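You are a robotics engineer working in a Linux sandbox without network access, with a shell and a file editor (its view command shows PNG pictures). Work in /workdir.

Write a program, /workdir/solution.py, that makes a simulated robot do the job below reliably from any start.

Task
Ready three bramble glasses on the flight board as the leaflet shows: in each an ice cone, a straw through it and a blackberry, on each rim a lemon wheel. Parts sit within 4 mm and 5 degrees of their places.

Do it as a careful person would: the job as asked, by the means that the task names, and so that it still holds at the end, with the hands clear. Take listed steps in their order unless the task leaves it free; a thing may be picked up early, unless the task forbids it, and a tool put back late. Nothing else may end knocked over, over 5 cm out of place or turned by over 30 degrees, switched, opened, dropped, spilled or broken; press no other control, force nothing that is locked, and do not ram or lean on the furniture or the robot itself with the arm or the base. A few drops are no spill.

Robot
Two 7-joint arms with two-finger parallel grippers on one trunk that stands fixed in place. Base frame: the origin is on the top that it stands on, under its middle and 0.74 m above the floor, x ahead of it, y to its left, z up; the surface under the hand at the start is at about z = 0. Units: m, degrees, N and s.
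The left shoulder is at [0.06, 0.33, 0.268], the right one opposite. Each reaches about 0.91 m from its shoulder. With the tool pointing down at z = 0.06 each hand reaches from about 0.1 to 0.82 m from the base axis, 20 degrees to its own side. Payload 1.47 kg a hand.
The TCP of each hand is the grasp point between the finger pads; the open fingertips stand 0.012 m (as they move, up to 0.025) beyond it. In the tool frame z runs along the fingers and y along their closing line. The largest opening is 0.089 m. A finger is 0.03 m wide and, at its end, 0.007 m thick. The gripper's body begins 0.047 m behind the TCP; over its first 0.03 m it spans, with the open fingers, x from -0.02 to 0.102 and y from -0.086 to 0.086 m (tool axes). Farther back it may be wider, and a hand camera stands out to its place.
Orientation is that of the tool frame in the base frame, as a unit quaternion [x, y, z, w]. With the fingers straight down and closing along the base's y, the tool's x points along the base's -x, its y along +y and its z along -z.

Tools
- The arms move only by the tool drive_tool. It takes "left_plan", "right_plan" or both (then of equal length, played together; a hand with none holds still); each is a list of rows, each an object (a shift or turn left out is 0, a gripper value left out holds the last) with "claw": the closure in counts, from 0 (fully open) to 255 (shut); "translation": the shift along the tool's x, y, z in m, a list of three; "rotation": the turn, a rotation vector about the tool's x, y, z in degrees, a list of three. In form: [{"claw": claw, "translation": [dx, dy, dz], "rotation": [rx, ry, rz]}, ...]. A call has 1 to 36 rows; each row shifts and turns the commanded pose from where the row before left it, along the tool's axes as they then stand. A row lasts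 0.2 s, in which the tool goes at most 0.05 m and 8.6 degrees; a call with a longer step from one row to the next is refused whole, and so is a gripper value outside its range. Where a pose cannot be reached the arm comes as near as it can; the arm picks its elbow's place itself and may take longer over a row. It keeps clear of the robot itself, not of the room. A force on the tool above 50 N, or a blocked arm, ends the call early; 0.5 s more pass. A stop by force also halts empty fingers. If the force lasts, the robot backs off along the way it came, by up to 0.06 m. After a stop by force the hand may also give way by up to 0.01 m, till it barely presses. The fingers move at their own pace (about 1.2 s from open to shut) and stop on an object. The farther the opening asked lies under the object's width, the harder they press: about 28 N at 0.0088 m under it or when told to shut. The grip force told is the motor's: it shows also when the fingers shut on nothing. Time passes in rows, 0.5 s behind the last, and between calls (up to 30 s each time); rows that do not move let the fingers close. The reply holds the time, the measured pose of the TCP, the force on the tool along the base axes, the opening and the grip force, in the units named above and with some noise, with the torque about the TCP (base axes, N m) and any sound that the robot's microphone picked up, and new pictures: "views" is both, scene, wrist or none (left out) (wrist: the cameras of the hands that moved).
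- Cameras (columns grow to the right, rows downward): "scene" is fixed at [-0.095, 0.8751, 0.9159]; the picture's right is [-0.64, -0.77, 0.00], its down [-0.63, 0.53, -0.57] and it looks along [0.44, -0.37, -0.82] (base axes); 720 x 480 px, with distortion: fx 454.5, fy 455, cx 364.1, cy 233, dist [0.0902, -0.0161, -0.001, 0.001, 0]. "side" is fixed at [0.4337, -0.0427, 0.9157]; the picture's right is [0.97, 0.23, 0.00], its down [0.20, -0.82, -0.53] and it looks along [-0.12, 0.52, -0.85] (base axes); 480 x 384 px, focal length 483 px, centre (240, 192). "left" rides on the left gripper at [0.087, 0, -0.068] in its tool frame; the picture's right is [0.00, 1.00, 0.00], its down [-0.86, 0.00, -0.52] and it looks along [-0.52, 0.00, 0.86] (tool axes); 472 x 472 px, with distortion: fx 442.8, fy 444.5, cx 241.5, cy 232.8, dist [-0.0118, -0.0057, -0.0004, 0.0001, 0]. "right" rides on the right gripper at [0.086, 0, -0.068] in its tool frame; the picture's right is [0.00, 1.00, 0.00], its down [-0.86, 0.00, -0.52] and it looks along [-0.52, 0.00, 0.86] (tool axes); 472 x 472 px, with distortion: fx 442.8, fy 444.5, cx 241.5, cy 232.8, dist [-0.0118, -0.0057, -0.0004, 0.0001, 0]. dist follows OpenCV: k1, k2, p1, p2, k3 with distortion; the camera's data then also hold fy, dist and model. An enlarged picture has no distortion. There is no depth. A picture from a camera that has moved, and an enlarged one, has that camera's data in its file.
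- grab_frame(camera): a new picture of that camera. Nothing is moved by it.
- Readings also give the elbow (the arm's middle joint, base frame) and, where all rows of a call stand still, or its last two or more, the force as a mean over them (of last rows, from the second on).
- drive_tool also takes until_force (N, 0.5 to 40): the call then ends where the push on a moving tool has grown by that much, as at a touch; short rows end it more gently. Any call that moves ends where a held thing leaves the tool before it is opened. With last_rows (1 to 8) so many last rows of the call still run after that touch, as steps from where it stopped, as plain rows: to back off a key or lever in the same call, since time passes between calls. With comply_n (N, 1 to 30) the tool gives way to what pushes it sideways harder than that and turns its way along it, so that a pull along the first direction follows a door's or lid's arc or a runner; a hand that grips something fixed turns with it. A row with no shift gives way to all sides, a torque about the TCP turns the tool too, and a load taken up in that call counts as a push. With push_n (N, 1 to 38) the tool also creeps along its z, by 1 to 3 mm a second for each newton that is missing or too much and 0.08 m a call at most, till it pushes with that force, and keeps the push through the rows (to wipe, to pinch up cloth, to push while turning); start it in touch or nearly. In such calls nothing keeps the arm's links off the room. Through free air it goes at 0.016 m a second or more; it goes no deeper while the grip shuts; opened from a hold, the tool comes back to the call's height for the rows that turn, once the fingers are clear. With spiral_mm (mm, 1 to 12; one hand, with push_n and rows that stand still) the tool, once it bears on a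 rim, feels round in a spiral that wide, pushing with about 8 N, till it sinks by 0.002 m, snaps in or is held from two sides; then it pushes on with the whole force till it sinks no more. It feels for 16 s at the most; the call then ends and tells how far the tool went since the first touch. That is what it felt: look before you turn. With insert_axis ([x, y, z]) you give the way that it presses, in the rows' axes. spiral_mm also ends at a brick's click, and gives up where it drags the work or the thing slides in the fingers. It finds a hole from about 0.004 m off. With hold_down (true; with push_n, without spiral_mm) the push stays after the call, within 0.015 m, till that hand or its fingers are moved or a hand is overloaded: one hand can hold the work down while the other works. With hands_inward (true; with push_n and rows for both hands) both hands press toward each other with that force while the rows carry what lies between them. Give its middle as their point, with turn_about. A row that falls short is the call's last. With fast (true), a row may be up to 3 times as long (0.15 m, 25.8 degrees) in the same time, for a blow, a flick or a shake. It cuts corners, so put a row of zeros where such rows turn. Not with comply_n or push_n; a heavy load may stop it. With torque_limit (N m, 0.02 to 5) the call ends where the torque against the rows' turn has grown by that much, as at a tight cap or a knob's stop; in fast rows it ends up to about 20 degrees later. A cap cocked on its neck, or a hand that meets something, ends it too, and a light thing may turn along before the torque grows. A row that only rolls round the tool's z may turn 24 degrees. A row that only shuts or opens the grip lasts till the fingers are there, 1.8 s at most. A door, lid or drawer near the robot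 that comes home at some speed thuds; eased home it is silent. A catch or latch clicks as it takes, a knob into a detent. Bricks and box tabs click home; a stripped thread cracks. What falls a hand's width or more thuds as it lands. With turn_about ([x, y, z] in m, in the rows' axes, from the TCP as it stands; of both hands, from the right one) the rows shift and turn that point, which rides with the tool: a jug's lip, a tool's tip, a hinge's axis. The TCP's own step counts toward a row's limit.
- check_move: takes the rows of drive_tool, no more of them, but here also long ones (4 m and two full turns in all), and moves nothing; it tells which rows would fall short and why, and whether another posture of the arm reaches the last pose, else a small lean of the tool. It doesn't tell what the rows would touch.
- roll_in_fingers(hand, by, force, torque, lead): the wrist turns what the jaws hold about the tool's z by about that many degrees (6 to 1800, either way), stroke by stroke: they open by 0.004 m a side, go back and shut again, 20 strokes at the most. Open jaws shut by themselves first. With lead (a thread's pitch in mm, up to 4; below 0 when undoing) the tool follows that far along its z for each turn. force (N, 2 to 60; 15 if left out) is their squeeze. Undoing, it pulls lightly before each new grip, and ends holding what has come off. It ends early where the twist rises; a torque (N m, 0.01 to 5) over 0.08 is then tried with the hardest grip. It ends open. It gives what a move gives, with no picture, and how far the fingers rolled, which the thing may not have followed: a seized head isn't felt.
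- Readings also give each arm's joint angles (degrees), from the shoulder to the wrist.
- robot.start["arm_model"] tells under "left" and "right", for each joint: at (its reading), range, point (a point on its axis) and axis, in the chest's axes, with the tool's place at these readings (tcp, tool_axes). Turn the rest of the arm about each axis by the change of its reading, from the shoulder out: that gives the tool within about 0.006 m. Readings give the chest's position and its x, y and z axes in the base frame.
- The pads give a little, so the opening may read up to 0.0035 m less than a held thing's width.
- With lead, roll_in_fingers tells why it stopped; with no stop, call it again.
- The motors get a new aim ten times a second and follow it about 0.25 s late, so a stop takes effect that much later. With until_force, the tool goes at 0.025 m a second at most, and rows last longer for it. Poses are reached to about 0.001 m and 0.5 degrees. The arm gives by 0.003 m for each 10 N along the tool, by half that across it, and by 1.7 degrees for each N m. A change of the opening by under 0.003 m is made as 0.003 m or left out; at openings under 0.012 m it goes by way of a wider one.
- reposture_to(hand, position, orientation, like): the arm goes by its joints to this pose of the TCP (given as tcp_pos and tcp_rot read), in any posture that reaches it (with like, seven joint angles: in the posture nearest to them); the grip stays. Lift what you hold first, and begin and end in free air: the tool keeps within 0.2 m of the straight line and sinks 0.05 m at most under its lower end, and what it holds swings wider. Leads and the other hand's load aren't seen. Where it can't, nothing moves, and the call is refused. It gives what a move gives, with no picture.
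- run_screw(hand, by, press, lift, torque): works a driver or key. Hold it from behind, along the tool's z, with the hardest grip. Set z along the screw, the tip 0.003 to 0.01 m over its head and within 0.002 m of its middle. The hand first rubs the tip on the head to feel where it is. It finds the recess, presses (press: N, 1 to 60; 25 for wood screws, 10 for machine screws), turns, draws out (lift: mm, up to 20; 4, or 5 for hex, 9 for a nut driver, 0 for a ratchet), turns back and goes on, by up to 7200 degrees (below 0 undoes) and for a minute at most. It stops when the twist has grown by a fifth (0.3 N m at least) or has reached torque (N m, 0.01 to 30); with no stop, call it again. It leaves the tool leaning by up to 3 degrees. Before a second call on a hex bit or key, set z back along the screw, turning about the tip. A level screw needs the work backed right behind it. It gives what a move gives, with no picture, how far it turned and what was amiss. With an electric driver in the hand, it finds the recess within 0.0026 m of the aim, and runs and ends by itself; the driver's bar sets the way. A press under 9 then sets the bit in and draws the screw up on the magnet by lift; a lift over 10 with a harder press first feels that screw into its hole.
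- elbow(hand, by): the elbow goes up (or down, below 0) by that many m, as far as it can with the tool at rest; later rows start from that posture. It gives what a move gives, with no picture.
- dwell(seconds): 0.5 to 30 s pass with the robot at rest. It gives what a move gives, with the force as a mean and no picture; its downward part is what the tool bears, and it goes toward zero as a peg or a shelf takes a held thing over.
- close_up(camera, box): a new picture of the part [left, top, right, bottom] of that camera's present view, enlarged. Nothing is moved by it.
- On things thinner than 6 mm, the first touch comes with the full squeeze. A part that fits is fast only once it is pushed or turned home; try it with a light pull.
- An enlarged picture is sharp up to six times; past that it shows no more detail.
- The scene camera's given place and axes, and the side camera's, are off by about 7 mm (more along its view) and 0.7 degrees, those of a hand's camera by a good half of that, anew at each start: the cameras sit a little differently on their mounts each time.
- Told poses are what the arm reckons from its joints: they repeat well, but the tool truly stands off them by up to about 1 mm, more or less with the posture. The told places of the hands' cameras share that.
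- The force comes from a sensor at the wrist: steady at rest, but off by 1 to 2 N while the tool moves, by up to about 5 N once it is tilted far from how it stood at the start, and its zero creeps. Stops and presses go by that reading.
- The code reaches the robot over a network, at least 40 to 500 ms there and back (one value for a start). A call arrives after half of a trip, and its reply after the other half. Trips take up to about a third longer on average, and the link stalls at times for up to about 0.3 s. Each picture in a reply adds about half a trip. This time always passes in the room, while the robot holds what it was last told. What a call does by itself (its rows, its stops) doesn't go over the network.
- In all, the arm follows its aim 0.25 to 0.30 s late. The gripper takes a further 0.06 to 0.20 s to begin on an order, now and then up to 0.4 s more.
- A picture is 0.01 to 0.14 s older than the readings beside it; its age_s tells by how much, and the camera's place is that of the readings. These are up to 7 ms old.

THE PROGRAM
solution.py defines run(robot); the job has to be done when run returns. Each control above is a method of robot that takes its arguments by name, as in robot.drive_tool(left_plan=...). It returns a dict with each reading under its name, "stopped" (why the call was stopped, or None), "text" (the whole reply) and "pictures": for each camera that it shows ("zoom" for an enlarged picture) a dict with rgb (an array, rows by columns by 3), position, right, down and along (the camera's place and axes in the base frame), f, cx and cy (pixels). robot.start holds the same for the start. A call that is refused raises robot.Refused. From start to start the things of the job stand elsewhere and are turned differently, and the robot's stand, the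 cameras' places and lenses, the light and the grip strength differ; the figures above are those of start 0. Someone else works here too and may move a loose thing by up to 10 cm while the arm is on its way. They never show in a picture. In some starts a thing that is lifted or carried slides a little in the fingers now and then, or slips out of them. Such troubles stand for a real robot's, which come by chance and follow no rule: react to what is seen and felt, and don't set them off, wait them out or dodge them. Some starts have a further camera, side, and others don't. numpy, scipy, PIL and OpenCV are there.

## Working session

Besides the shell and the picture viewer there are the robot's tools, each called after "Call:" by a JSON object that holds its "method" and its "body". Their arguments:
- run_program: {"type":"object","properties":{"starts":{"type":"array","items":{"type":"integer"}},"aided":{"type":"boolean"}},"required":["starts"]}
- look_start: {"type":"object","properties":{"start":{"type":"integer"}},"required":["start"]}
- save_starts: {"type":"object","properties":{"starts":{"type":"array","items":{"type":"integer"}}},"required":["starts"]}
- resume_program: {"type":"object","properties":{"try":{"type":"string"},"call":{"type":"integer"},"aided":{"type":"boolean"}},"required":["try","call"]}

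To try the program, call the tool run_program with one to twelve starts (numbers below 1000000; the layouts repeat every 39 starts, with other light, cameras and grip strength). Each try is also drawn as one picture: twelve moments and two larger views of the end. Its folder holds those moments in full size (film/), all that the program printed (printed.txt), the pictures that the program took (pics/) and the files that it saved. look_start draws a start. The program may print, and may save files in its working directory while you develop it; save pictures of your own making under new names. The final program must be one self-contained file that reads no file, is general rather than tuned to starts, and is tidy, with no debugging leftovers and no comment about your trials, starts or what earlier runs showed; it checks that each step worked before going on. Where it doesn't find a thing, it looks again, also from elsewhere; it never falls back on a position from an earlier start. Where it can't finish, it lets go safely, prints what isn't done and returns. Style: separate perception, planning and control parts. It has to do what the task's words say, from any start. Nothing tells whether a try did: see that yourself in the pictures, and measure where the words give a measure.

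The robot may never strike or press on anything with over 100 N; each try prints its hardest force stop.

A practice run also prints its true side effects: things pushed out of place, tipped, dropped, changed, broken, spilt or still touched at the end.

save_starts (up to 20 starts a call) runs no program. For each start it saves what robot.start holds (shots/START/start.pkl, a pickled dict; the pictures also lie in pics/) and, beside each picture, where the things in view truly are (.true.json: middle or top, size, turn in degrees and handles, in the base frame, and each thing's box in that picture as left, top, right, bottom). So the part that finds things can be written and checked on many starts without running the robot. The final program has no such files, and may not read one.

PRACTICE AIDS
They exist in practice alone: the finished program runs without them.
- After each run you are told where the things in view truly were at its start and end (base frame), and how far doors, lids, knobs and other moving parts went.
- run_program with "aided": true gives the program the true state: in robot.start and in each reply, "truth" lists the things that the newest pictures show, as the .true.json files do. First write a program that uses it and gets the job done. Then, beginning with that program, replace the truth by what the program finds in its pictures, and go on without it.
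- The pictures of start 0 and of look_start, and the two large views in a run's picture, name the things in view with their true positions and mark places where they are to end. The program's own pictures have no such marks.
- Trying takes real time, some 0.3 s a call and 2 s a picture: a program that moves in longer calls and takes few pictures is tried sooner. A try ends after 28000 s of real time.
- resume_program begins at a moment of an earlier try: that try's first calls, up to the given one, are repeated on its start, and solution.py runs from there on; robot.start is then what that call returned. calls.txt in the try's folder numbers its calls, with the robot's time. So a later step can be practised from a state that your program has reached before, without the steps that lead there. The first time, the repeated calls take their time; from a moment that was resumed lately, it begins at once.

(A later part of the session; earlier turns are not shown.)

```bash
cd /workdir && sed -n 1,400p parts/50_job.py
```

```text
# ======================================================================================
# The job: getting to know the table
# ======================================================================================

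TABLE = ((-0.05, -0.55), (0.68, 1.08))      # corners of the stretch that is searched
LEAST_BOARD_SCORE = 0.6


class Scout:
    """Looks round with the hand camera and keeps the scene up to date."""

    def __init__(self, arm):
        self.arm, self.hand, self.scene, self.room = arm, arm.hand, arm.scene, arm.scene.room
        self.oriented = False       # whether the camera's errors are known

    def survey(self):
        scene, camera = self.scene, self.hand.camera
        views = self.find_wall() + self.sweep()
        learn_wood(camera, views)
        self.room.measure(views)
        scene.set_board(Part(BOARD, self.find_board(views, Grid(*TABLE, 0.004), LEAST_BOARD_SCORE)))
        glasses = [Part(GLASS, standing(place))
                   for score, place in search(GLASS, views, Grid(*TABLE), GLASS.stock_height, 0.005)[:3] if score > 0.3]
        round_board = self.look_round_board()
        self.calibrate(views + round_board, glasses)
        for kind in KINDS:
            guesses = find_standing(kind, views, Grid(*TABLE), self.room)
            self.take_stock(kind, [part.pos for part in guesses])
        self.bound_clutter()
        for glass in scene.stocked(GLASS)[:1]:
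            close = self.look_twice(at_height(glass.pos, GLASS_HEIGHT), 0.2)
            self.calibrate(views + round_board + close, scene.stocked(GLASS))

    def calibrate(self, views, glasses):
        calibrate(self.hand.camera, views, [self.scene.board] + glasses, self.scene.hiding)
        self.scene.surveyed, self.oriented = self.scene.board.pose, True

    def bound_clutter(self):
        """Where the job's things are laid out, nothing else stands."""
        places = [part.pos for part in self.scene.stock if part.upright] + [station.seat for station in self.scene.stations]
        self.room.clutter_y = min(self.room.clutter_y, *(place[1] - 0.06 for place in places))

    def orient(self):
        """Gets to know this camera by what the other one has found, unless it is known already."""
        if self.oriented:
            return
        scene, views = self.scene, self.look_round_board()
        views += self.look_twice(at_height(scene.board.pos, RIM_HEIGHT), 0.24)
        if not views:
            raise NoWay
        learn_wood(self.hand.camera, views)
        board, glasses = scene.board.pose, scene.placed(GLASS)
        before = [glass.pos for glass in glasses]
        self.calibrate(views, glasses)
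        if glasses:     # they hide too much of the board, so it is reckoned from them
            shift = np.mean([glass.pos for glass in glasses], 0) - np.mean(before, 0)
            scene.surveyed = scene.board.pose = board.shifted(shift)

    def find_wall(self):
        """Looks to the left, farther and farther, till the table is seen to end."""
        centres, radii = arm_balls(self.hand.side, self.hand.posture[None], hand_balls(self.hand.opening))
        self.room.wall_y = max(self.room.wall_y, (centres[0, :, 1] + radii).max() + 0.015)
        views = []
        for _ in range(4):
            before = self.room.wall_y
            views.append(self.arm.look_at((0.3, min(before + 0.12, 0.9), 0), (0.55, 0.6), (0.55, 0.7)))
            learn_wood(self.hand.camera, views)
            self.room.measure(views)
            if self.room.wall_y < before + 0.03:
                break
        return views

    def spots(self, pitch):
        """Places all over the stretch of table where the job's things may be, in the order of a sweep."""
        xs = np.linspace(0.18, 0.42, round(0.24 / pitch) + 1)
        ys = self.room.wall_y - 0.16 - np.arange(0, 0.73, pitch)
        return [np.array([x, y, 0.0]) for row, y in enumerate(ys) for x in xs[::(-1) ** row]]

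    def sweep(self, distance=0.48):
        views = []
        for spot in self.spots(0.24):
            with suppress(Setback):
                views.append(self.arm.look_at(spot, (distance, distance + 0.06)))
        return views

    def find_board(self, views, grid, least_score):
        for distance in (0.42, 0.54, None):
            score, pose = search_board(views, grid) if views else (0, None)
            if score > least_score:
                return pose
            if distance:
                views = self.sweep(distance)
        raise Missing(BOARD)

    def find_board_again(self):
        """Looks near where the board was. What stands on it by now hides much of it."""
        board = self.scene.board
        views = self.look_twice(board.pos, 0.5)
        found = self.find_board(views, Grid(board.pos[:2] - 0.32, board.pos[:2] + 0.32, 0.004), 0.55 * LEAST_BOARD_SCORE)
        found = standing(found.pos, board.pose.yaw + wrap(found.yaw - board.pose.yaw, np.pi))
        views += self.look_twice(found.pos, 0.4)
        fit = fit_standing(Part(BOARD, found), [view.among(self.scene.hiding(board)) for view in views], 0.005)
        if not fit.confirms(BOARD):
            raise Missing(BOARD)
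        self.scene.see_board(fit.pose)

    def look_round_board(self):
        """Views of the board from several sides and heights."""
        middle = (self.scene.board.pos + self.scene.stations[-1].seat) / 2
        outward, views = bearing(middle - SHOULDER[self.hand.side]), []
        for turn, height, lean in ((-110, 0.22, 0), (0, 0.22, 0), (110, 0.22, 0), (45, 0.14, -20), (-45, 0.3, -20)):
            stands = [Stand(tool_axes(outward + np.radians(turn + off), np.radians(lean)), [middle + (height + up) * UP],
                            cost=abs(off) / 30 + 10 * up) for off in (0, -20, 20, -40, 40) for up in (0, 0.05, 0.1)]
            with suppress(Setback):
                self.arm.go_to_best(stands)
                views.append(self.hand.view())
        return views

    def look_twice(self, spot, distance, slants=(0.3, 0.15, 0.5), sides=(None, None)):
        """Views of the spot from two sides, or as many as the arm can get."""
        views = []
        for side in sides:
            with suppress(Setback):
                views.append(self.arm.look_at(spot, distance * np.array([1, 1.2, 1.45]), slants, side, *views))
        return views

    def take_stock(self, kind, guesses, fallen=False):
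        """Finds the parts of this kind that are not on the board, looking at the guessed places first.

        What does not show plainly from two sides is looked at again, and counts only if nothing better turns up."""
        scene, sure, doubtful, visited = self.scene, [], [], []
        wanted, spots = len(scene.stations) - len(scene.placed(kind)), guesses + self.spots(0.18)

        def new(place, parts=(), places=()):
            return all(level_distance(place, other) > APART[kind] for other in [part.pos for part in parts] + list(places))

        while spots and len(sure) < wanted:
            spot = spots.pop(0)
            if not new(spot, sure, visited):
                continue
            visited.append(spot)
            views = self.look_twice(at_height(spot, kind.stock_height), 0.33, (0.3, 0.15, 0.5, 0.7, 0.9))
            around = spot[:2] - 0.2, spot[:2] + 0.2
            for part in find_loose(kind, views, Grid(*around), self.room):
                if not new(part.pos, sure + scene.placed(kind)):
                    continue
                if plain_in_all(part, views):
                    sure.append(part)
                elif new(part.pos, places=scene.empty_places):
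                    doubtful.insert(0, part)
                    spots.insert(0, part.pos)
            if fallen and views and len(sure) < wanted:
                for part in find_fallen(kind, views, Grid(*around, 0.004), self.room):
                    if len(sure) < wanted and new(part.pos, sure + scene.placed(kind)) and self.examine(part):
                        (sure if new(part.pos, sure, scene.empty_places) else doubtful).insert(0, part)
        for part in doubtful:
            sure += [part] * new(part.pos, sure)
        scene.stock = [part for part in scene.stock if part.kind is not kind] + sure[:wanted]

    def examine(self, part):
        """Measures a fallen part from close by; tells whether it is really there."""
        slants, sides = (0.45, 0.3, 0.15), (None, None)
        if part.kind is WHEEL and not part.lying:
            slants, sides = (0.8, 0.6, 0.45), part.pose.yaw + np.array([1, -1]) * np.pi / 2
        views = self.look_twice(part.pos, 0.17 + 0.8 * part.kind.height, slants, sides)
        if len(views) < 2:
            return False
        fit = fit_fallen(part, [view.among(self.scene.hiding(part)) for view in views])
        part.pose = with_slot(fit.pose, views) if part.kind is WHEEL else fit.pose
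        return fit.shown > 0.5 and fit.quality > least_fallen_quality(part)

    def inspect(self, station, kinds):
        """Measures these parts of the station from two sides, and from farther off if one does not show.

        Heights are counted from the glass's rim. Returns the parts that were not seen."""
        scene, glass = self.scene, station.parts[GLASS]
        unseen = [station.parts[kind] for kind in kinds]
        side = scene.yaw + kinds[-1].bearing
        sides = (side - 1.1, side + 1.1) if kinds[-1].offset else (None, None)
        for distance, slants in ((0.22, (0.45, 0.3, 0.6)), (0.28, (0.3, 0.15, 0.7))):
            views = self.look_twice(at_height(station.seat, 0.11), distance, slants, sides)

            def measured(fit_of, part):
                return fit_of(part, [view.among(scene.hiding(part)) for view in views], 0.003)

            board = measured(fit_standing, scene.board) if GLASS in kinds else None
            if board and board.confirms(BOARD):
                scene.see_board(board.pose)
            rim = measured(fit_freely, glass)
            if not rim.confirms(GLASS):
                continue
            level = 0.0 if glass in unseen else GLASS.final_height - rim.pose.pos[2]
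            glass.pose = rim.pose.shifted(level * UP)
            for part in list(unseen):
                fit = rim if part is glass else measured(fit_freely, part)
                if fit.confirms(part.kind):
                    part.pose = fit.pose.shifted(level * UP)
                    unseen.remove(part)
            if not unseen:
                break
        return unseen


# ======================================================================================
# The job: taking a part and putting it in its place
# ======================================================================================

class Handler:
    """Takes parts up and puts them down, looking and feeling at each stage."""

    def __init__(self, arm):
        self.arm, self.hand, self.scene = arm, arm.hand, arm.scene
        self.load = None        # the held part
        self.held = None        # its pose in the tool frame
        self.grip = None        # how it is held
        self.origin = None      # its pose before it was taken
        self.skews = []         # how far sideways of the jaws' middle the camera has seen gripped cones

    def hover(self, tool, height):
        self.hand.settle_at(tool.pos + height * UP, tool.rot)

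    def sight(self, part, spread, view):
        """Measures where a resting part stands; tells whether the view has shown it.

        A flat line of sight tells little of the distance, so a small change of that is not believed."""
        slant = view.slant(part.pose.apply(part.kind.height / 2 * UP))
        if part.kind is GLASS and slant > STEEP_ENOUGH:
            return False
        others = self.scene.hiding(part) + ([self.load] if self.load else [])
        fit = fit_standing(part, [view.among(others)], spread)
        if fit.refutes(part.kind):
            raise Missing(part.kind, part)
        if not fit.confirms(part.kind):
            return False
        if part is self.scene.board:
            self.scene.see_board(fit.pose)
        else:
            shift, toward = fit.pose.pos - part.pos, heading(bearing(view.eye().pos - part.pos))
            doubt = ramp(slant, 0.7, 0.95) * (part.kind is not STRAW and np.linalg.norm(shift) < 0.007)
            part.pose = fit.pose.shifted(-doubt * (shift @ toward) * toward)
        return True

    def sight_load(self, view):
        """Measures how the held part sits in the fingers now."""
        load = self.load
        load.pose = view.tool @ self.held
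        fit = fit_held(load, view.among(self.scene.hiding(load)))
        if fit.confirms(load.kind):
            load.pose, self.held = fit.pose, view.tool.inverse() @ fit.pose
        elif not self.hand.holds(self.grip):
            raise Dropped

    def close(self, grip):
        """Closes the fingers; tells whether they hold something of the right width."""
        if grip.asks:
            self.hand.close_on(grip.asks, grip.squeeze)
        else:
            self.hand.close_gently(*grip.holds, grip.squeeze)
        return self.hand.holds(grip)

    def approach(self, part, stands):
        """Brings the open fingers round the part from the first stand that can be reached; returns that grasp.

        For a lying part they feel for the ground, and come back by as much as they will lengthen in closing."""
        hand, grip = self.hand, grip_of(part)
        hand.set_opening(grip.wide)
        grasp, seen = self.arm.travel(stands).note, part.lying
        for rise in grip.rises:
            self.hover(part.pose @ grasp, rise)
            seen |= self.sight(part, 0.0015 if seen else 0.003, hand.view())
        if not seen:
            raise Missing(part.kind, part)
        tool = part.pose @ grasp
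        self.hover(tool, grip.rises[-1])
        growth = (fingertip_reach(grip.wide) - fingertip_reach(np.mean(grip.holds))) * tool.rot[2, 2]
        if hand.feel_toward(tool.pos - 0.002 * UP * (part.lying and part.kind is STRAW), 3):
            if hand.pos[2] > tool.pos[2] + (0.01 if part.lying else 0.004):
                raise Missing(part.kind, part)
            hand.move(hand.pos + (0.0005 + growth) * UP, speed=0.02)
        return grasp

    def feel_flats(self, cone, space):
        """A cone's flats do not show in pictures, but the jaws close farthest where they lie on two of them."""
        hand, grip, turns, widths = self.hand, GRIPS[CONE], [], []
        grasp = self.approach(cone, plan_feel(cone, space, hand.posture))
        for turn in (np.arange(6) - 2.5) / 6 * CONE_FLAT:
            tool = Pose(cone.pos, rot_z(turn) @ cone.pose.rot) @ grasp
            hand.move(tool.pos, tool.rot)
            if not self.close(grip):
                raise Missing(CONE, cone)
            turns.append(turn + rotvec_of(hand.rot @ tool.rot.T)[2])
            widths.append(hand.opening + 2 * CONE_TAPER * (hand.pos[2] - tool.pos[2]))
            hand.set_opening(grip.loose)
        flat = flat_of(np.array(turns), np.array(widths), np.arccos(-grasp.rot[2, 2]))
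        cone.pose, cone.felt = Pose(cone.pos, rot_z(flat) @ cone.pose.rot), True
        hand.move(hand.pos + grip.rises[0] * UP, (cone.pose @ grasp).rot, 0.1)

    def take(self, part, target, obstacles):
        """Picks the part up in such a way that it can be brought to the target."""
        hand, kind, grip = self.hand, part.kind, grip_of(part)
        spaces = [replace(self.arm.space(), posts=posts) for posts in obstacles]
        if kind is CONE and part.upright and not part.felt:
            self.feel_flats(part, spaces[0])
        self.approach(part, plan_pick(part, target, *spaces, hand.posture))
        if not self.close(grip):
            raise Missing(kind, part)
        pose = part.pose
        if part.upright:
            view = hand.view().among(self.scene.hiding(part))
            fit = fit_gripped(part, view)
            pose = fit.pose if fit.confirms(kind) else pose
            if kind is CONE:
                self.learn_skew(part, view)
        self.scene.forget(part)
        self.load, self.grip, self.origin, self.held = part, grip, part.pose, hand.pose.inverse() @ pose
        hand.move(hand.pos + grip.rises[0] * UP, speed=0.1)
        self.sight_load(hand.view())

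    def put(self, station):
        """Puts the load in its place; returns the stand, noted with the tool's pose at the release.

        If the load slips out over that, it may well have fallen into place."""
        part, kind = self.load, self.load.kind
        stands = self.scene.target(kind, station).stands(self.held.inverse())
        stand = self.arm.go_to_best(stands, self.grip.loose, station.receivers(kind), part)

        def place():
            return min(self.scene.target(kind, station).poses(), key=lambda pose: np.linalg.norm(pose.rot - stand.note.rot))

        with suppress(Dropped):
            self.insert(station.base(kind), lambda: self.scene.target(kind, station).release(place(), self.held.inverse()))
        part.pose, station.parts[kind] = place(), part
        return replace(stand, note=self.let_go(self.grip.loose, 0.07))

    def insert(self, base, goal):
        """Brings the load down into or onto its base. `goal` gives the tool's pose there, by the newest measures."""
        hand, kind, descents = self.hand, self.load.kind, self.grip.descents
        for trial in (0, 0.0015, -0.0015):
            view = hand.view()
            self.sight_load(view)
            self.sight(base, 0.0025, view)
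            self.hover(goal(), descents[-1])
            view = hand.view()
            self.sight_load(view)
            if kind is not GLASS:
                self.sight(base, 0.001, view)
            if self.lower(goal().shifted(trial * grip_axes(view.tool)[0])):
                return
            hand.move(at_height(hand.pos, goal().pos[2] + descents[0]), speed=0.1)
        raise Setback(f"a {kind.name} does not go into its place")

    def lower(self, tool):
        """Lowers the load from just over its place till it rests; tells whether it has gone all the way."""
        hand, kind = self.hand, self.load.kind
        self.hover(tool, GRIPS[kind].descents[-1])
        if kind is GLASS:
            return self.seat_glass(tool)
        if kind is BERRY:
            hand.feel_toward(tool.pos + 0.001 * UP, 3, 0.015)
            if hand.pos[2] < tool.pos[2] + 0.004:
                hand.settle_finely(tool.pos, tool.rot, tool.rot[:, 1])
            return hand.pos[2] < tool.pos[2] + 0.004
        if not hand.feel_toward(tool.pos - 0.006 * UP, 3, 0.015) and kind is CONE:
            return False
        if kind is CONE and hand.pos[2] < tool.pos[2] + 0.006:
            hand.settle_at(at_height(tool.pos, hand.pos[2] + 0.0003), tool.rot, 0.02)
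        return hand.pos[2] < tool.pos[2] + 0.006

    def seat_glass(self, tool):
        """A carried glass hangs a little askew, so its foot may land on the seat's edge; then it is moved off that."""
        hand, aim, (along, across) = self.hand, tool.pos, grip_axes(tool)
        seated, step = aim[2] + 0.004, 0.0
        for _ in range(9):
            if not hand.feel_toward(aim - 0.006 * UP, 3, 0.015):
                break
            if hand.pos[2] < seated:
                return True
            seated = max(seated, hand.pos[2] - 0.005)
            side = hand.bearing_side(hand.pos[2] - BOARD_TOP)
            step = -np.sign(side @ along) * (0.0025 if step * (side @ along) <= 0 else 0.0014)
            aim = aim + step * along - 0.0008 * (side @ across) * across
            hand.move(at_height(aim, hand.pos[2]), speed=0.02)
        return False

    def let_go(self, opening, rise):
        """Opens the fingers and draws back; returns the tool's pose at the release."""
        self.hand.set_opening(opening)
        self.load, released = None, self.hand.pose
        self.hand.move(released.pos + rise * UP, speed=0.1)
        return released

    def set_down(self, spots):
        """Stands the load on one of the spots, where it counts as stock again."""
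        hand, part, grip = self.hand, self.load, self.grip
        part.pose = hand.pose @ self.held
        pose = self.arm.go_to_best(spots.stands(self.held.inverse()), grip.loose, load=part).note
        self.sight_load(hand.view())
        tool = pose @ self.held.inverse()
        self.hover(tool, grip.rises[-1])
        hand.feel_toward(tool.pos - 0.0015 * UP, 3)
```

```bash
cd /workdir && sed -n 400,770p parts/50_job.py
```

```text
        hand.feel_toward(tool.pos - 0.0015 * UP, 3)
        part.pose = pose
        self.scene.stock.append(part)
        self.let_go(grip.loose, grip.rises[0])

    def put_back(self):
        """Sets the load down where it came from, or else on the bare table."""
        try:
            self.set_down(Spots(self.load.kind, [self.origin]))
        except NoWay:
            self.set_down(self.scene.clearing(self.load))

    def abandon(self):
        """The last resort: lowers the load till it touches something, and lets go."""
        self.hand.feel_toward(at_height(self.hand.pos, 0.025), 3)
        self.let_go(self.grip.wide, 0.1)

    def shift_glass(self, shift, earlier):
        """Takes a seated glass again just as it was let go from the earlier stand, and moves it by `shift`."""
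        hand, grip, tool = self.hand, GRIPS[GLASS], earlier.note
        self.arm.travel([earlier])
        self.hover(tool, grip.rises[-1])
        if not hand.feel_toward(tool.pos, 3):
            hand.settle_at(tool.pos, tool.rot, 0.02)
            if self.close(grip):
                with suppress(Dropped):
                    hand.move(tool.pos + 0.0015 * UP, speed=0.02)
                    hand.settle_finely(tool.pos + 0.0015 * UP + shift, tool.rot, unit(shift))
                    hand.feel_toward(hand.pos - 0.004 * UP, 3, 0.015)
        return replace(earlier, note=self.let_go(grip.loose, 0.07))

    def shift_cone(self, station, direction, distance, earlier=None):
        """Pinches a cone's top with the jaws' middle off to one side, so that they draw it there; returns the stand.

        The arm repeats itself better than the camera measures, so a shift can go on from an earlier one's stand."""
        hand, cone, shift = self.hand, station.parts[CONE], distance * heading(direction)
        hand.set_opening(CONE_TIP.wide + 2 * abs(distance))
        if earlier:
            stand, tool = self.arm.travel([earlier]), earlier.note.shifted(shift)
            self.hover(tool, CONE_TIP.rises[-1])
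        else:
            close_by = [part for part in station.parts.values() if part.kind is not STRAW]
            stand = self.arm.go_to_best(cone_tip_stands(cone, direction), without=close_by)
            grasp = standing(cone.pos).inverse() @ Pose(stand.path[-1], stand.rot)
            self.hover(standing(cone.pos) @ grasp, CONE_TIP.rises[-1])
            view, glass = hand.view(), station.parts[GLASS]
            if not self.sight(cone, 0.001, view):       # the straw hides it; so it is reckoned from the glass
                before = glass.pos
                self.sight(glass, 0.001, view)
                cone.pose = cone.pose.shifted(glass.pos - before)
            tool = standing(cone.pos + shift - self.skew * stand.rot[:, 1]) @ grasp
        if not hand.feel_toward(tool.pos, 3):
            hand.settle_to_pinch(tool.pos, tool.rot)
            if self.close(CONE_TIP):
                self.learn_skew(cone, hand.view())
            tool = tool.shifted((hand.tip_error(tool.pos, tool.rot) @ tool.rot[:, 1]) * tool.rot[:, 1])
        self.let_go(CONE_TIP.loose, CONE_TIP.rises[0])
        return replace(stand, note=tool)

    def learn_skew(self, cone, view):
        """The jaws centre what they hold, so a cone in them tells how far the camera's reckoning is off sideways."""
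        fit = fit_gripped(cone, view)
        if fit.confirms(CONE):
            self.skews.append(view.tool.inverse().apply(fit.pose.apply(CONE_HEIGHT / 2 * UP))[1])

    @property
    def skew(self):
        return np.median(self.skews) if self.skews else 0.0


# ======================================================================================
# The job: its steps, their checks, and what is done after a setback
# ======================================================================================

CLOSE_ENOUGH = {GLASS: 0.0045, CONE: 0.002, STRAW: 0.0035, WHEEL: 0.003, BERRY: 0.002}


class Worker:
    """One arm, with its ways to look and to handle."""

    def __init__(self, hand, other, scene):
        self.hand, self.arm = hand, Arm(hand, other, scene)
        self.scout, self.handler = Scout(self.arm), Handler(self.arm)

    def effort(self, part, target, obstacles, other):
        """How hard it would be to bring the part to its target past these obstacles, with the other worker parked."""
        space = self.arm.space(other_posture=other.arm.parking[0].posture)
        options = plan_pick(part, target, *(replace(space, posts=posts) for posts in obstacles), self.hand.posture)
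        return options[0].cost + 10 * part.baffled.count(self.hand.side) if options else np.inf


class Job:
    ATTEMPTS = 12               # at one step, its checks included
    EASY, CHANGE = 2.5, 1.0     # efforts: of a step that is not worth a change of arms, and of such a change

    def __init__(self, robot):
        rig, self.scene = Rig(robot), Scene()
        left, right = Hand(rig, "left"), Hand(rig, "right")
        self.workers = Worker(left, right, self.scene), Worker(right, left, self.scene)
        self.worker, self.idle = self.workers       # one is at work, the other is parked
        self.attempts = Counter()

    def run(self):
        self.idle.arm.park()
        self.worker.scout.survey()
        self.scene.direction = min((0.0, np.pi), key=self.garnish_effort)
        self.work()
        self.review()
        self.work()

    def garnish_effort(self, direction):
        """How hard the garnish would be to place with the leaflet's long axis in this direction."""
        scene = self.scene
        total, yaw = 0.0, scene.board.pose.yaw + direction
        for kind, station in product((WHEEL, BERRY), scene.stations):
            part = self.choose(kind, station)
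            if part is None:
                continue
            built = [Part(k, Target(k, s.seat, yaw).poses()[0]).posts() for s in scene.stations
                     for k in KINDS[:KINDS.index(kind)] if s is not station or k not in (GLASS, CONE)]
            posts = np.vstack(built + [p.posts() for p in scene.stocked(WHEEL) + scene.stocked(BERRY) if p is not part])
            total += min(30, self.least_effort(part, Target(kind, station.seat, yaw), (posts, posts)))
        return total

    def least_effort(self, part, target, obstacles):
        return min(worker.effort(part, target, obstacles, other) for worker, other in (self.workers, self.workers[::-1]))

    def choose(self, kind, station):
        """The nearest part in stock; one that has fallen or is hard to get at waits till the last."""
        return min(self.scene.stocked(kind), default=None,
                   key=lambda part: (len(part.baffled) // 2, not part.upright, level_distance(part.pos, station.seat)))

    def next_step(self):
        return next(((kind, station) for kind, station in product(KINDS, self.scene.stations)
                     if station.awaits(kind) and self.attempts[kind, station] < self.ATTEMPTS), None)

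    def work(self):
        """Always works at the first step, in the leaflet's order, that has not been seen to be done."""
        for kind, station in iter(self.next_step, None):
            self.attempts[kind, station] += 1
            part = station.parts.get(kind) or self.choose(kind, station)
            try:
                if part is None:
                    self.search(kind, [])
                    self.attempts[kind, station] += 0 if self.scene.stocked(kind) else self.ATTEMPTS // 2
                elif kind in station.parts and self.check(part, station):
                    part.checked = True
                elif self.attempts[kind, station] < self.ATTEMPTS:
                    self.bring(part, station)
            except Setback as setback:
                self.recover(setback, part, station)

    def employ(self, worker):
        """Gives the work to this arm and parks the other one; takes it back if this one cannot see the board."""
        if worker is not self.worker:
            self.worker.arm.park()
            self.worker, self.idle = self.idle, self.worker
        try:
            worker.scout.orient()
        except NoWay:
            self.employ(self.idle)
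            raise

    def assign(self, part, target, obstacles):
        """Gives the work to the arm that has it easiest; tells whether one of them can do it at all."""
        effort = self.worker.effort(part, target, obstacles, self.idle)
        if effort > self.EASY and self.idle.effort(part, target, obstacles, self.worker) + self.CHANGE < effort:
            self.employ(self.idle)
            return True
        return effort < np.inf

    def bring(self, part, station):
        """Takes the part to its place; or to a clearing, if it needs a new grip before it can go there."""
        target, obstacles = self.scene.target(part.kind, station), self.scene.obstacles(part, station)
        troubles = len(part.baffled) + part.misses * (part.kind is BERRY)
        direct = (part.kind is STRAW or not part.lying) and troubles % 4 < 2
        if direct and self.assign(part, target, obstacles):
            self.worker.handler.take(part, target, obstacles)
            stand = self.worker.handler.put(station)
            if part.kind is GLASS:
                self.true_glass(station, stand)
        elif direct and part.kind is STRAW:
            raise NoWay
        else:
            self.relocate(part, target, obstacles)

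    def relocate(self, part, target, obstacles):
        """Stands the part on a clearing; a long part that cannot be stood up is laid there."""
        spots, passing = self.scene.clearing(part), (obstacles[0], self.scene.posts([part]))
        if part.kind is STRAW:
            spots = self.lying_spots(part, target, obstacles)
        elif part.kind in (GLASS, CONE) and part.lying and self.least_effort(part, spots, passing) == np.inf:
            spots = self.lying_spots(part, spots, passing)
        if not self.assign(part, spots, passing):
            raise NoWay
        self.worker.handler.take(part, spots, passing)
        self.worker.handler.set_down(spots)
        part.baffled, part.misses = [], 0
        if part.kind is WHEEL:      # it may have rolled
            self.worker.scout.examine(part)

    def lying_spots(self, part, target, obstacles):
        """Where the part could be laid such that a new grip can bring it to the target."""
        return Spots(part.kind, [pose for pose in self.scene.clearing(part, lying=True).poses
                                 if self.least_effort(Part(part.kind, pose), target, obstacles) < 3 * self.EASY])

    def check(self, part, station):
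        """Measures a placed part and does its fine work; tells whether it can stay where it is."""
        kind = part.kind
        if part in self.worker.scout.inspect(station, [CONE, kind] if kind in (STRAW, BERRY) else [kind]):
            raise Missing(kind, part)
        if kind is BERRY:
            self.let_berry_down(station)
            return True
        shift, angle = self.scene.misfit(part, station)
        allowed = CLOSE_ENOUGH[kind] + 0.0002 * max(self.attempts[kind, station] - 2, 0)
        good = np.linalg.norm(shift) < allowed and angle < 1.4 * ANGLE_TOLERANCE
        if good and kind is STRAW and BERRY not in station.parts:
            self.true_cone(station)
        return good

    def true_glass(self, station, stand):
        """A glass has a few millimetres of play in its seat, and all that is put in it would share its error."""
        for _ in range(3):
            unseen = self.worker.scout.inspect(station, [GLASS])
            error, tilt = self.scene.misfit(station.parts[GLASS], station)
            if unseen or tilt > ANGLE_TOLERANCE / 2 or not 0.001 < np.linalg.norm(error[:2]) < CLOSE_ENOUGH[GLASS]:
                return
            stand = self.worker.handler.shift_glass(-0.8 * at_height(error, 0), stand)

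    def true_cone(self, station):
        """A berry's height hangs on the cone's place, to a fraction of a millimetre."""
        for _ in range(4):
            error = at_height(self.scene.misfit(station.parts[CONE], station)[0], 0)
            if abs(error @ heading(self.scene.yaw + BERRY.bearing)) < 0.0005 and np.linalg.norm(error) < 0.0012:
                return
            self.worker.handler.shift_cone(station, bearing(-error), np.linalg.norm(error))
            self.worker.scout.inspect(station, [STRAW, CONE])

    def let_berry_down(self, station):
        """Draws the cone away from a berry that sits too high; by a pair of flats that is clear of the lemon wheel.

        A berry cannot be raised again, so the first and least exact draw stops short."""
        turn, pinch = CONE_FLAT, None
        for _ in range(8):
            excess = self.scene.misfit(station.parts[BERRY], station)[0][2]
            if excess < CLOSE_ENOUGH[BERRY]:
                return
            sink = min(0.8 * excess, excess - 0.001) if pinch else excess - 0.0045
            try:
                pinch = self.worker.handler.shift_cone(station, self.scene.yaw + BERRY.bearing + np.pi + turn,
                                                       sink / WEDGE_RATIO / np.cos(turn), pinch)
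            except NoWay:
                if turn > CONE_FLAT:
                    raise
                turn, pinch = 2 * CONE_FLAT, None
                continue
            if station.parts[BERRY] in self.worker.scout.inspect(station, [CONE, BERRY]):
                return

    def recover(self, setback, part, station):
        """Deals with a setback, and with those that come up in doing so."""
        for _ in range(4):
            try:
                self.free_hand(isinstance(setback, Dropped))
                if isinstance(setback, NoWay) and part:
                    self.try_otherwise(part)
                elif isinstance(setback, Missing) and setback.part is not part:
                    self.find_station_again(station)
                elif isinstance(setback, (Missing, Dropped)) and part:
                    self.find_again(part, isinstance(setback, Missing))
                return
            except Setback as latest:
                setback = latest
        if self.worker.handler.load:
            raise setback

    def free_hand(self, dropped):
        handler, hand = self.worker.handler, self.worker.hand
        if handler.load and not dropped:
            handler.put_back()
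            return
        if handler.load:
            handler.load.pose = hand.pose @ handler.held
        handler.let_go(max(hand.opening + 0.01 * (dropped or hand.squeeze > 0.3), 0.016), 0.03)

    def try_otherwise(self, part):
        """After an arm has found no way: the other arm is to try, and a lying straw by its other end."""
        part.baffled.append(self.worker.hand.side)
        if part.kind is STRAW and part.lying:
            part.pose = Pose(part.pos, part.pose.rot @ rot_x(np.pi))
        elif part in self.scene.placed():
            self.employ(self.idle)

    def find_station_again(self, station):
        """What was to receive a part is not where it was: it may have been pushed, or the board may have been moved."""
        scout, kinds = self.worker.scout, [kind for kind in (GLASS, CONE) if kind in station.parts]
        if kinds and not scout.inspect(station, kinds):
            return
        scout.find_board_again()
        for part in scout.inspect(station, kinds) if kinds else []:
            self.scene.forget(part)

    def find_again(self, part, missed):
        """Looks for a part where it was last believed to be, and back along the way it was carried."""
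        origin = self.worker.handler.origin
        guesses = [part.pos]
        if part in self.scene.stock:
            self.scene.empty_places.append(part.pos)
        elif origin:
            guesses += [origin.pos, (origin.pos + part.pos) / 2]
        self.scene.forget(part)
        self.search(part.kind, guesses)
        for found in self.scene.stocked(part.kind):
            if level_distance(found.pos, part.pos) < 0.005:
                found.misses = part.misses + missed

    def search(self, kind, guesses):
        """Takes stock anew, first with the arm that overlooks the job's side of the table."""
        for worker in self.workers:
            self.employ(worker)
            worker.scout.take_stock(kind, guesses + [part.pos for part in self.scene.stocked(kind)], fallen=True)
            worker.scout.bound_clutter()
            if self.scene.stocked(kind):
                return

    def review(self):
        """Looks at each finished glass once more, in case later work has disturbed it."""
        for station in self.scene.stations:
            kinds = [kind for kind in (CONE, STRAW, WHEEL) if kind in station.parts]
            unseen = self.worker.scout.inspect(station, kinds) if kinds else []
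            for part in (station.parts[kind] for kind in kinds):
                part.checked &= part not in unseen and self.within_tolerance(part, station)

    def within_tolerance(self, part, station):
        shift, angle = self.scene.misfit(part, station)
        return np.linalg.norm(shift) < TOLERANCE and (part.kind is BERRY or angle < 1.4 * ANGLE_TOLERANCE)

    def withdraw(self):
        """Lets go of what is still held, and takes the hand away."""
        with suppress(Setback):
            if self.worker.handler.load:
                self.worker.handler.abandon()
        with suppress(Setback):
            self.worker.arm.park()

    def undone(self):
        """What is not done, in words."""
        if not self.scene.stations:
            return ["everything"]
        lines = []
        for (number, station), kind in product(enumerate(self.scene.stations, 1), KINDS):
            part = station.parts.get(kind)
            if part is None:
                lines.append(f"the {kind.name} of seat {number} is missing")
            elif not part.checked or not self.within_tolerance(part, station):
                lines.append(f"the {kind.name} of seat {number} is not seen to be in its place")
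        return lines


def run(robot):
    job = Job(robot)
    try:
        job.run()
    except Exception as error:      # whatever it is, the hand must not be left holding something
        print(f"Stopped early: {error}.")
    job.withdraw()
    undone = job.undone()
    print(f"Not done: {'; '.join(undone)}." if undone else "All three glasses are ready.")
```

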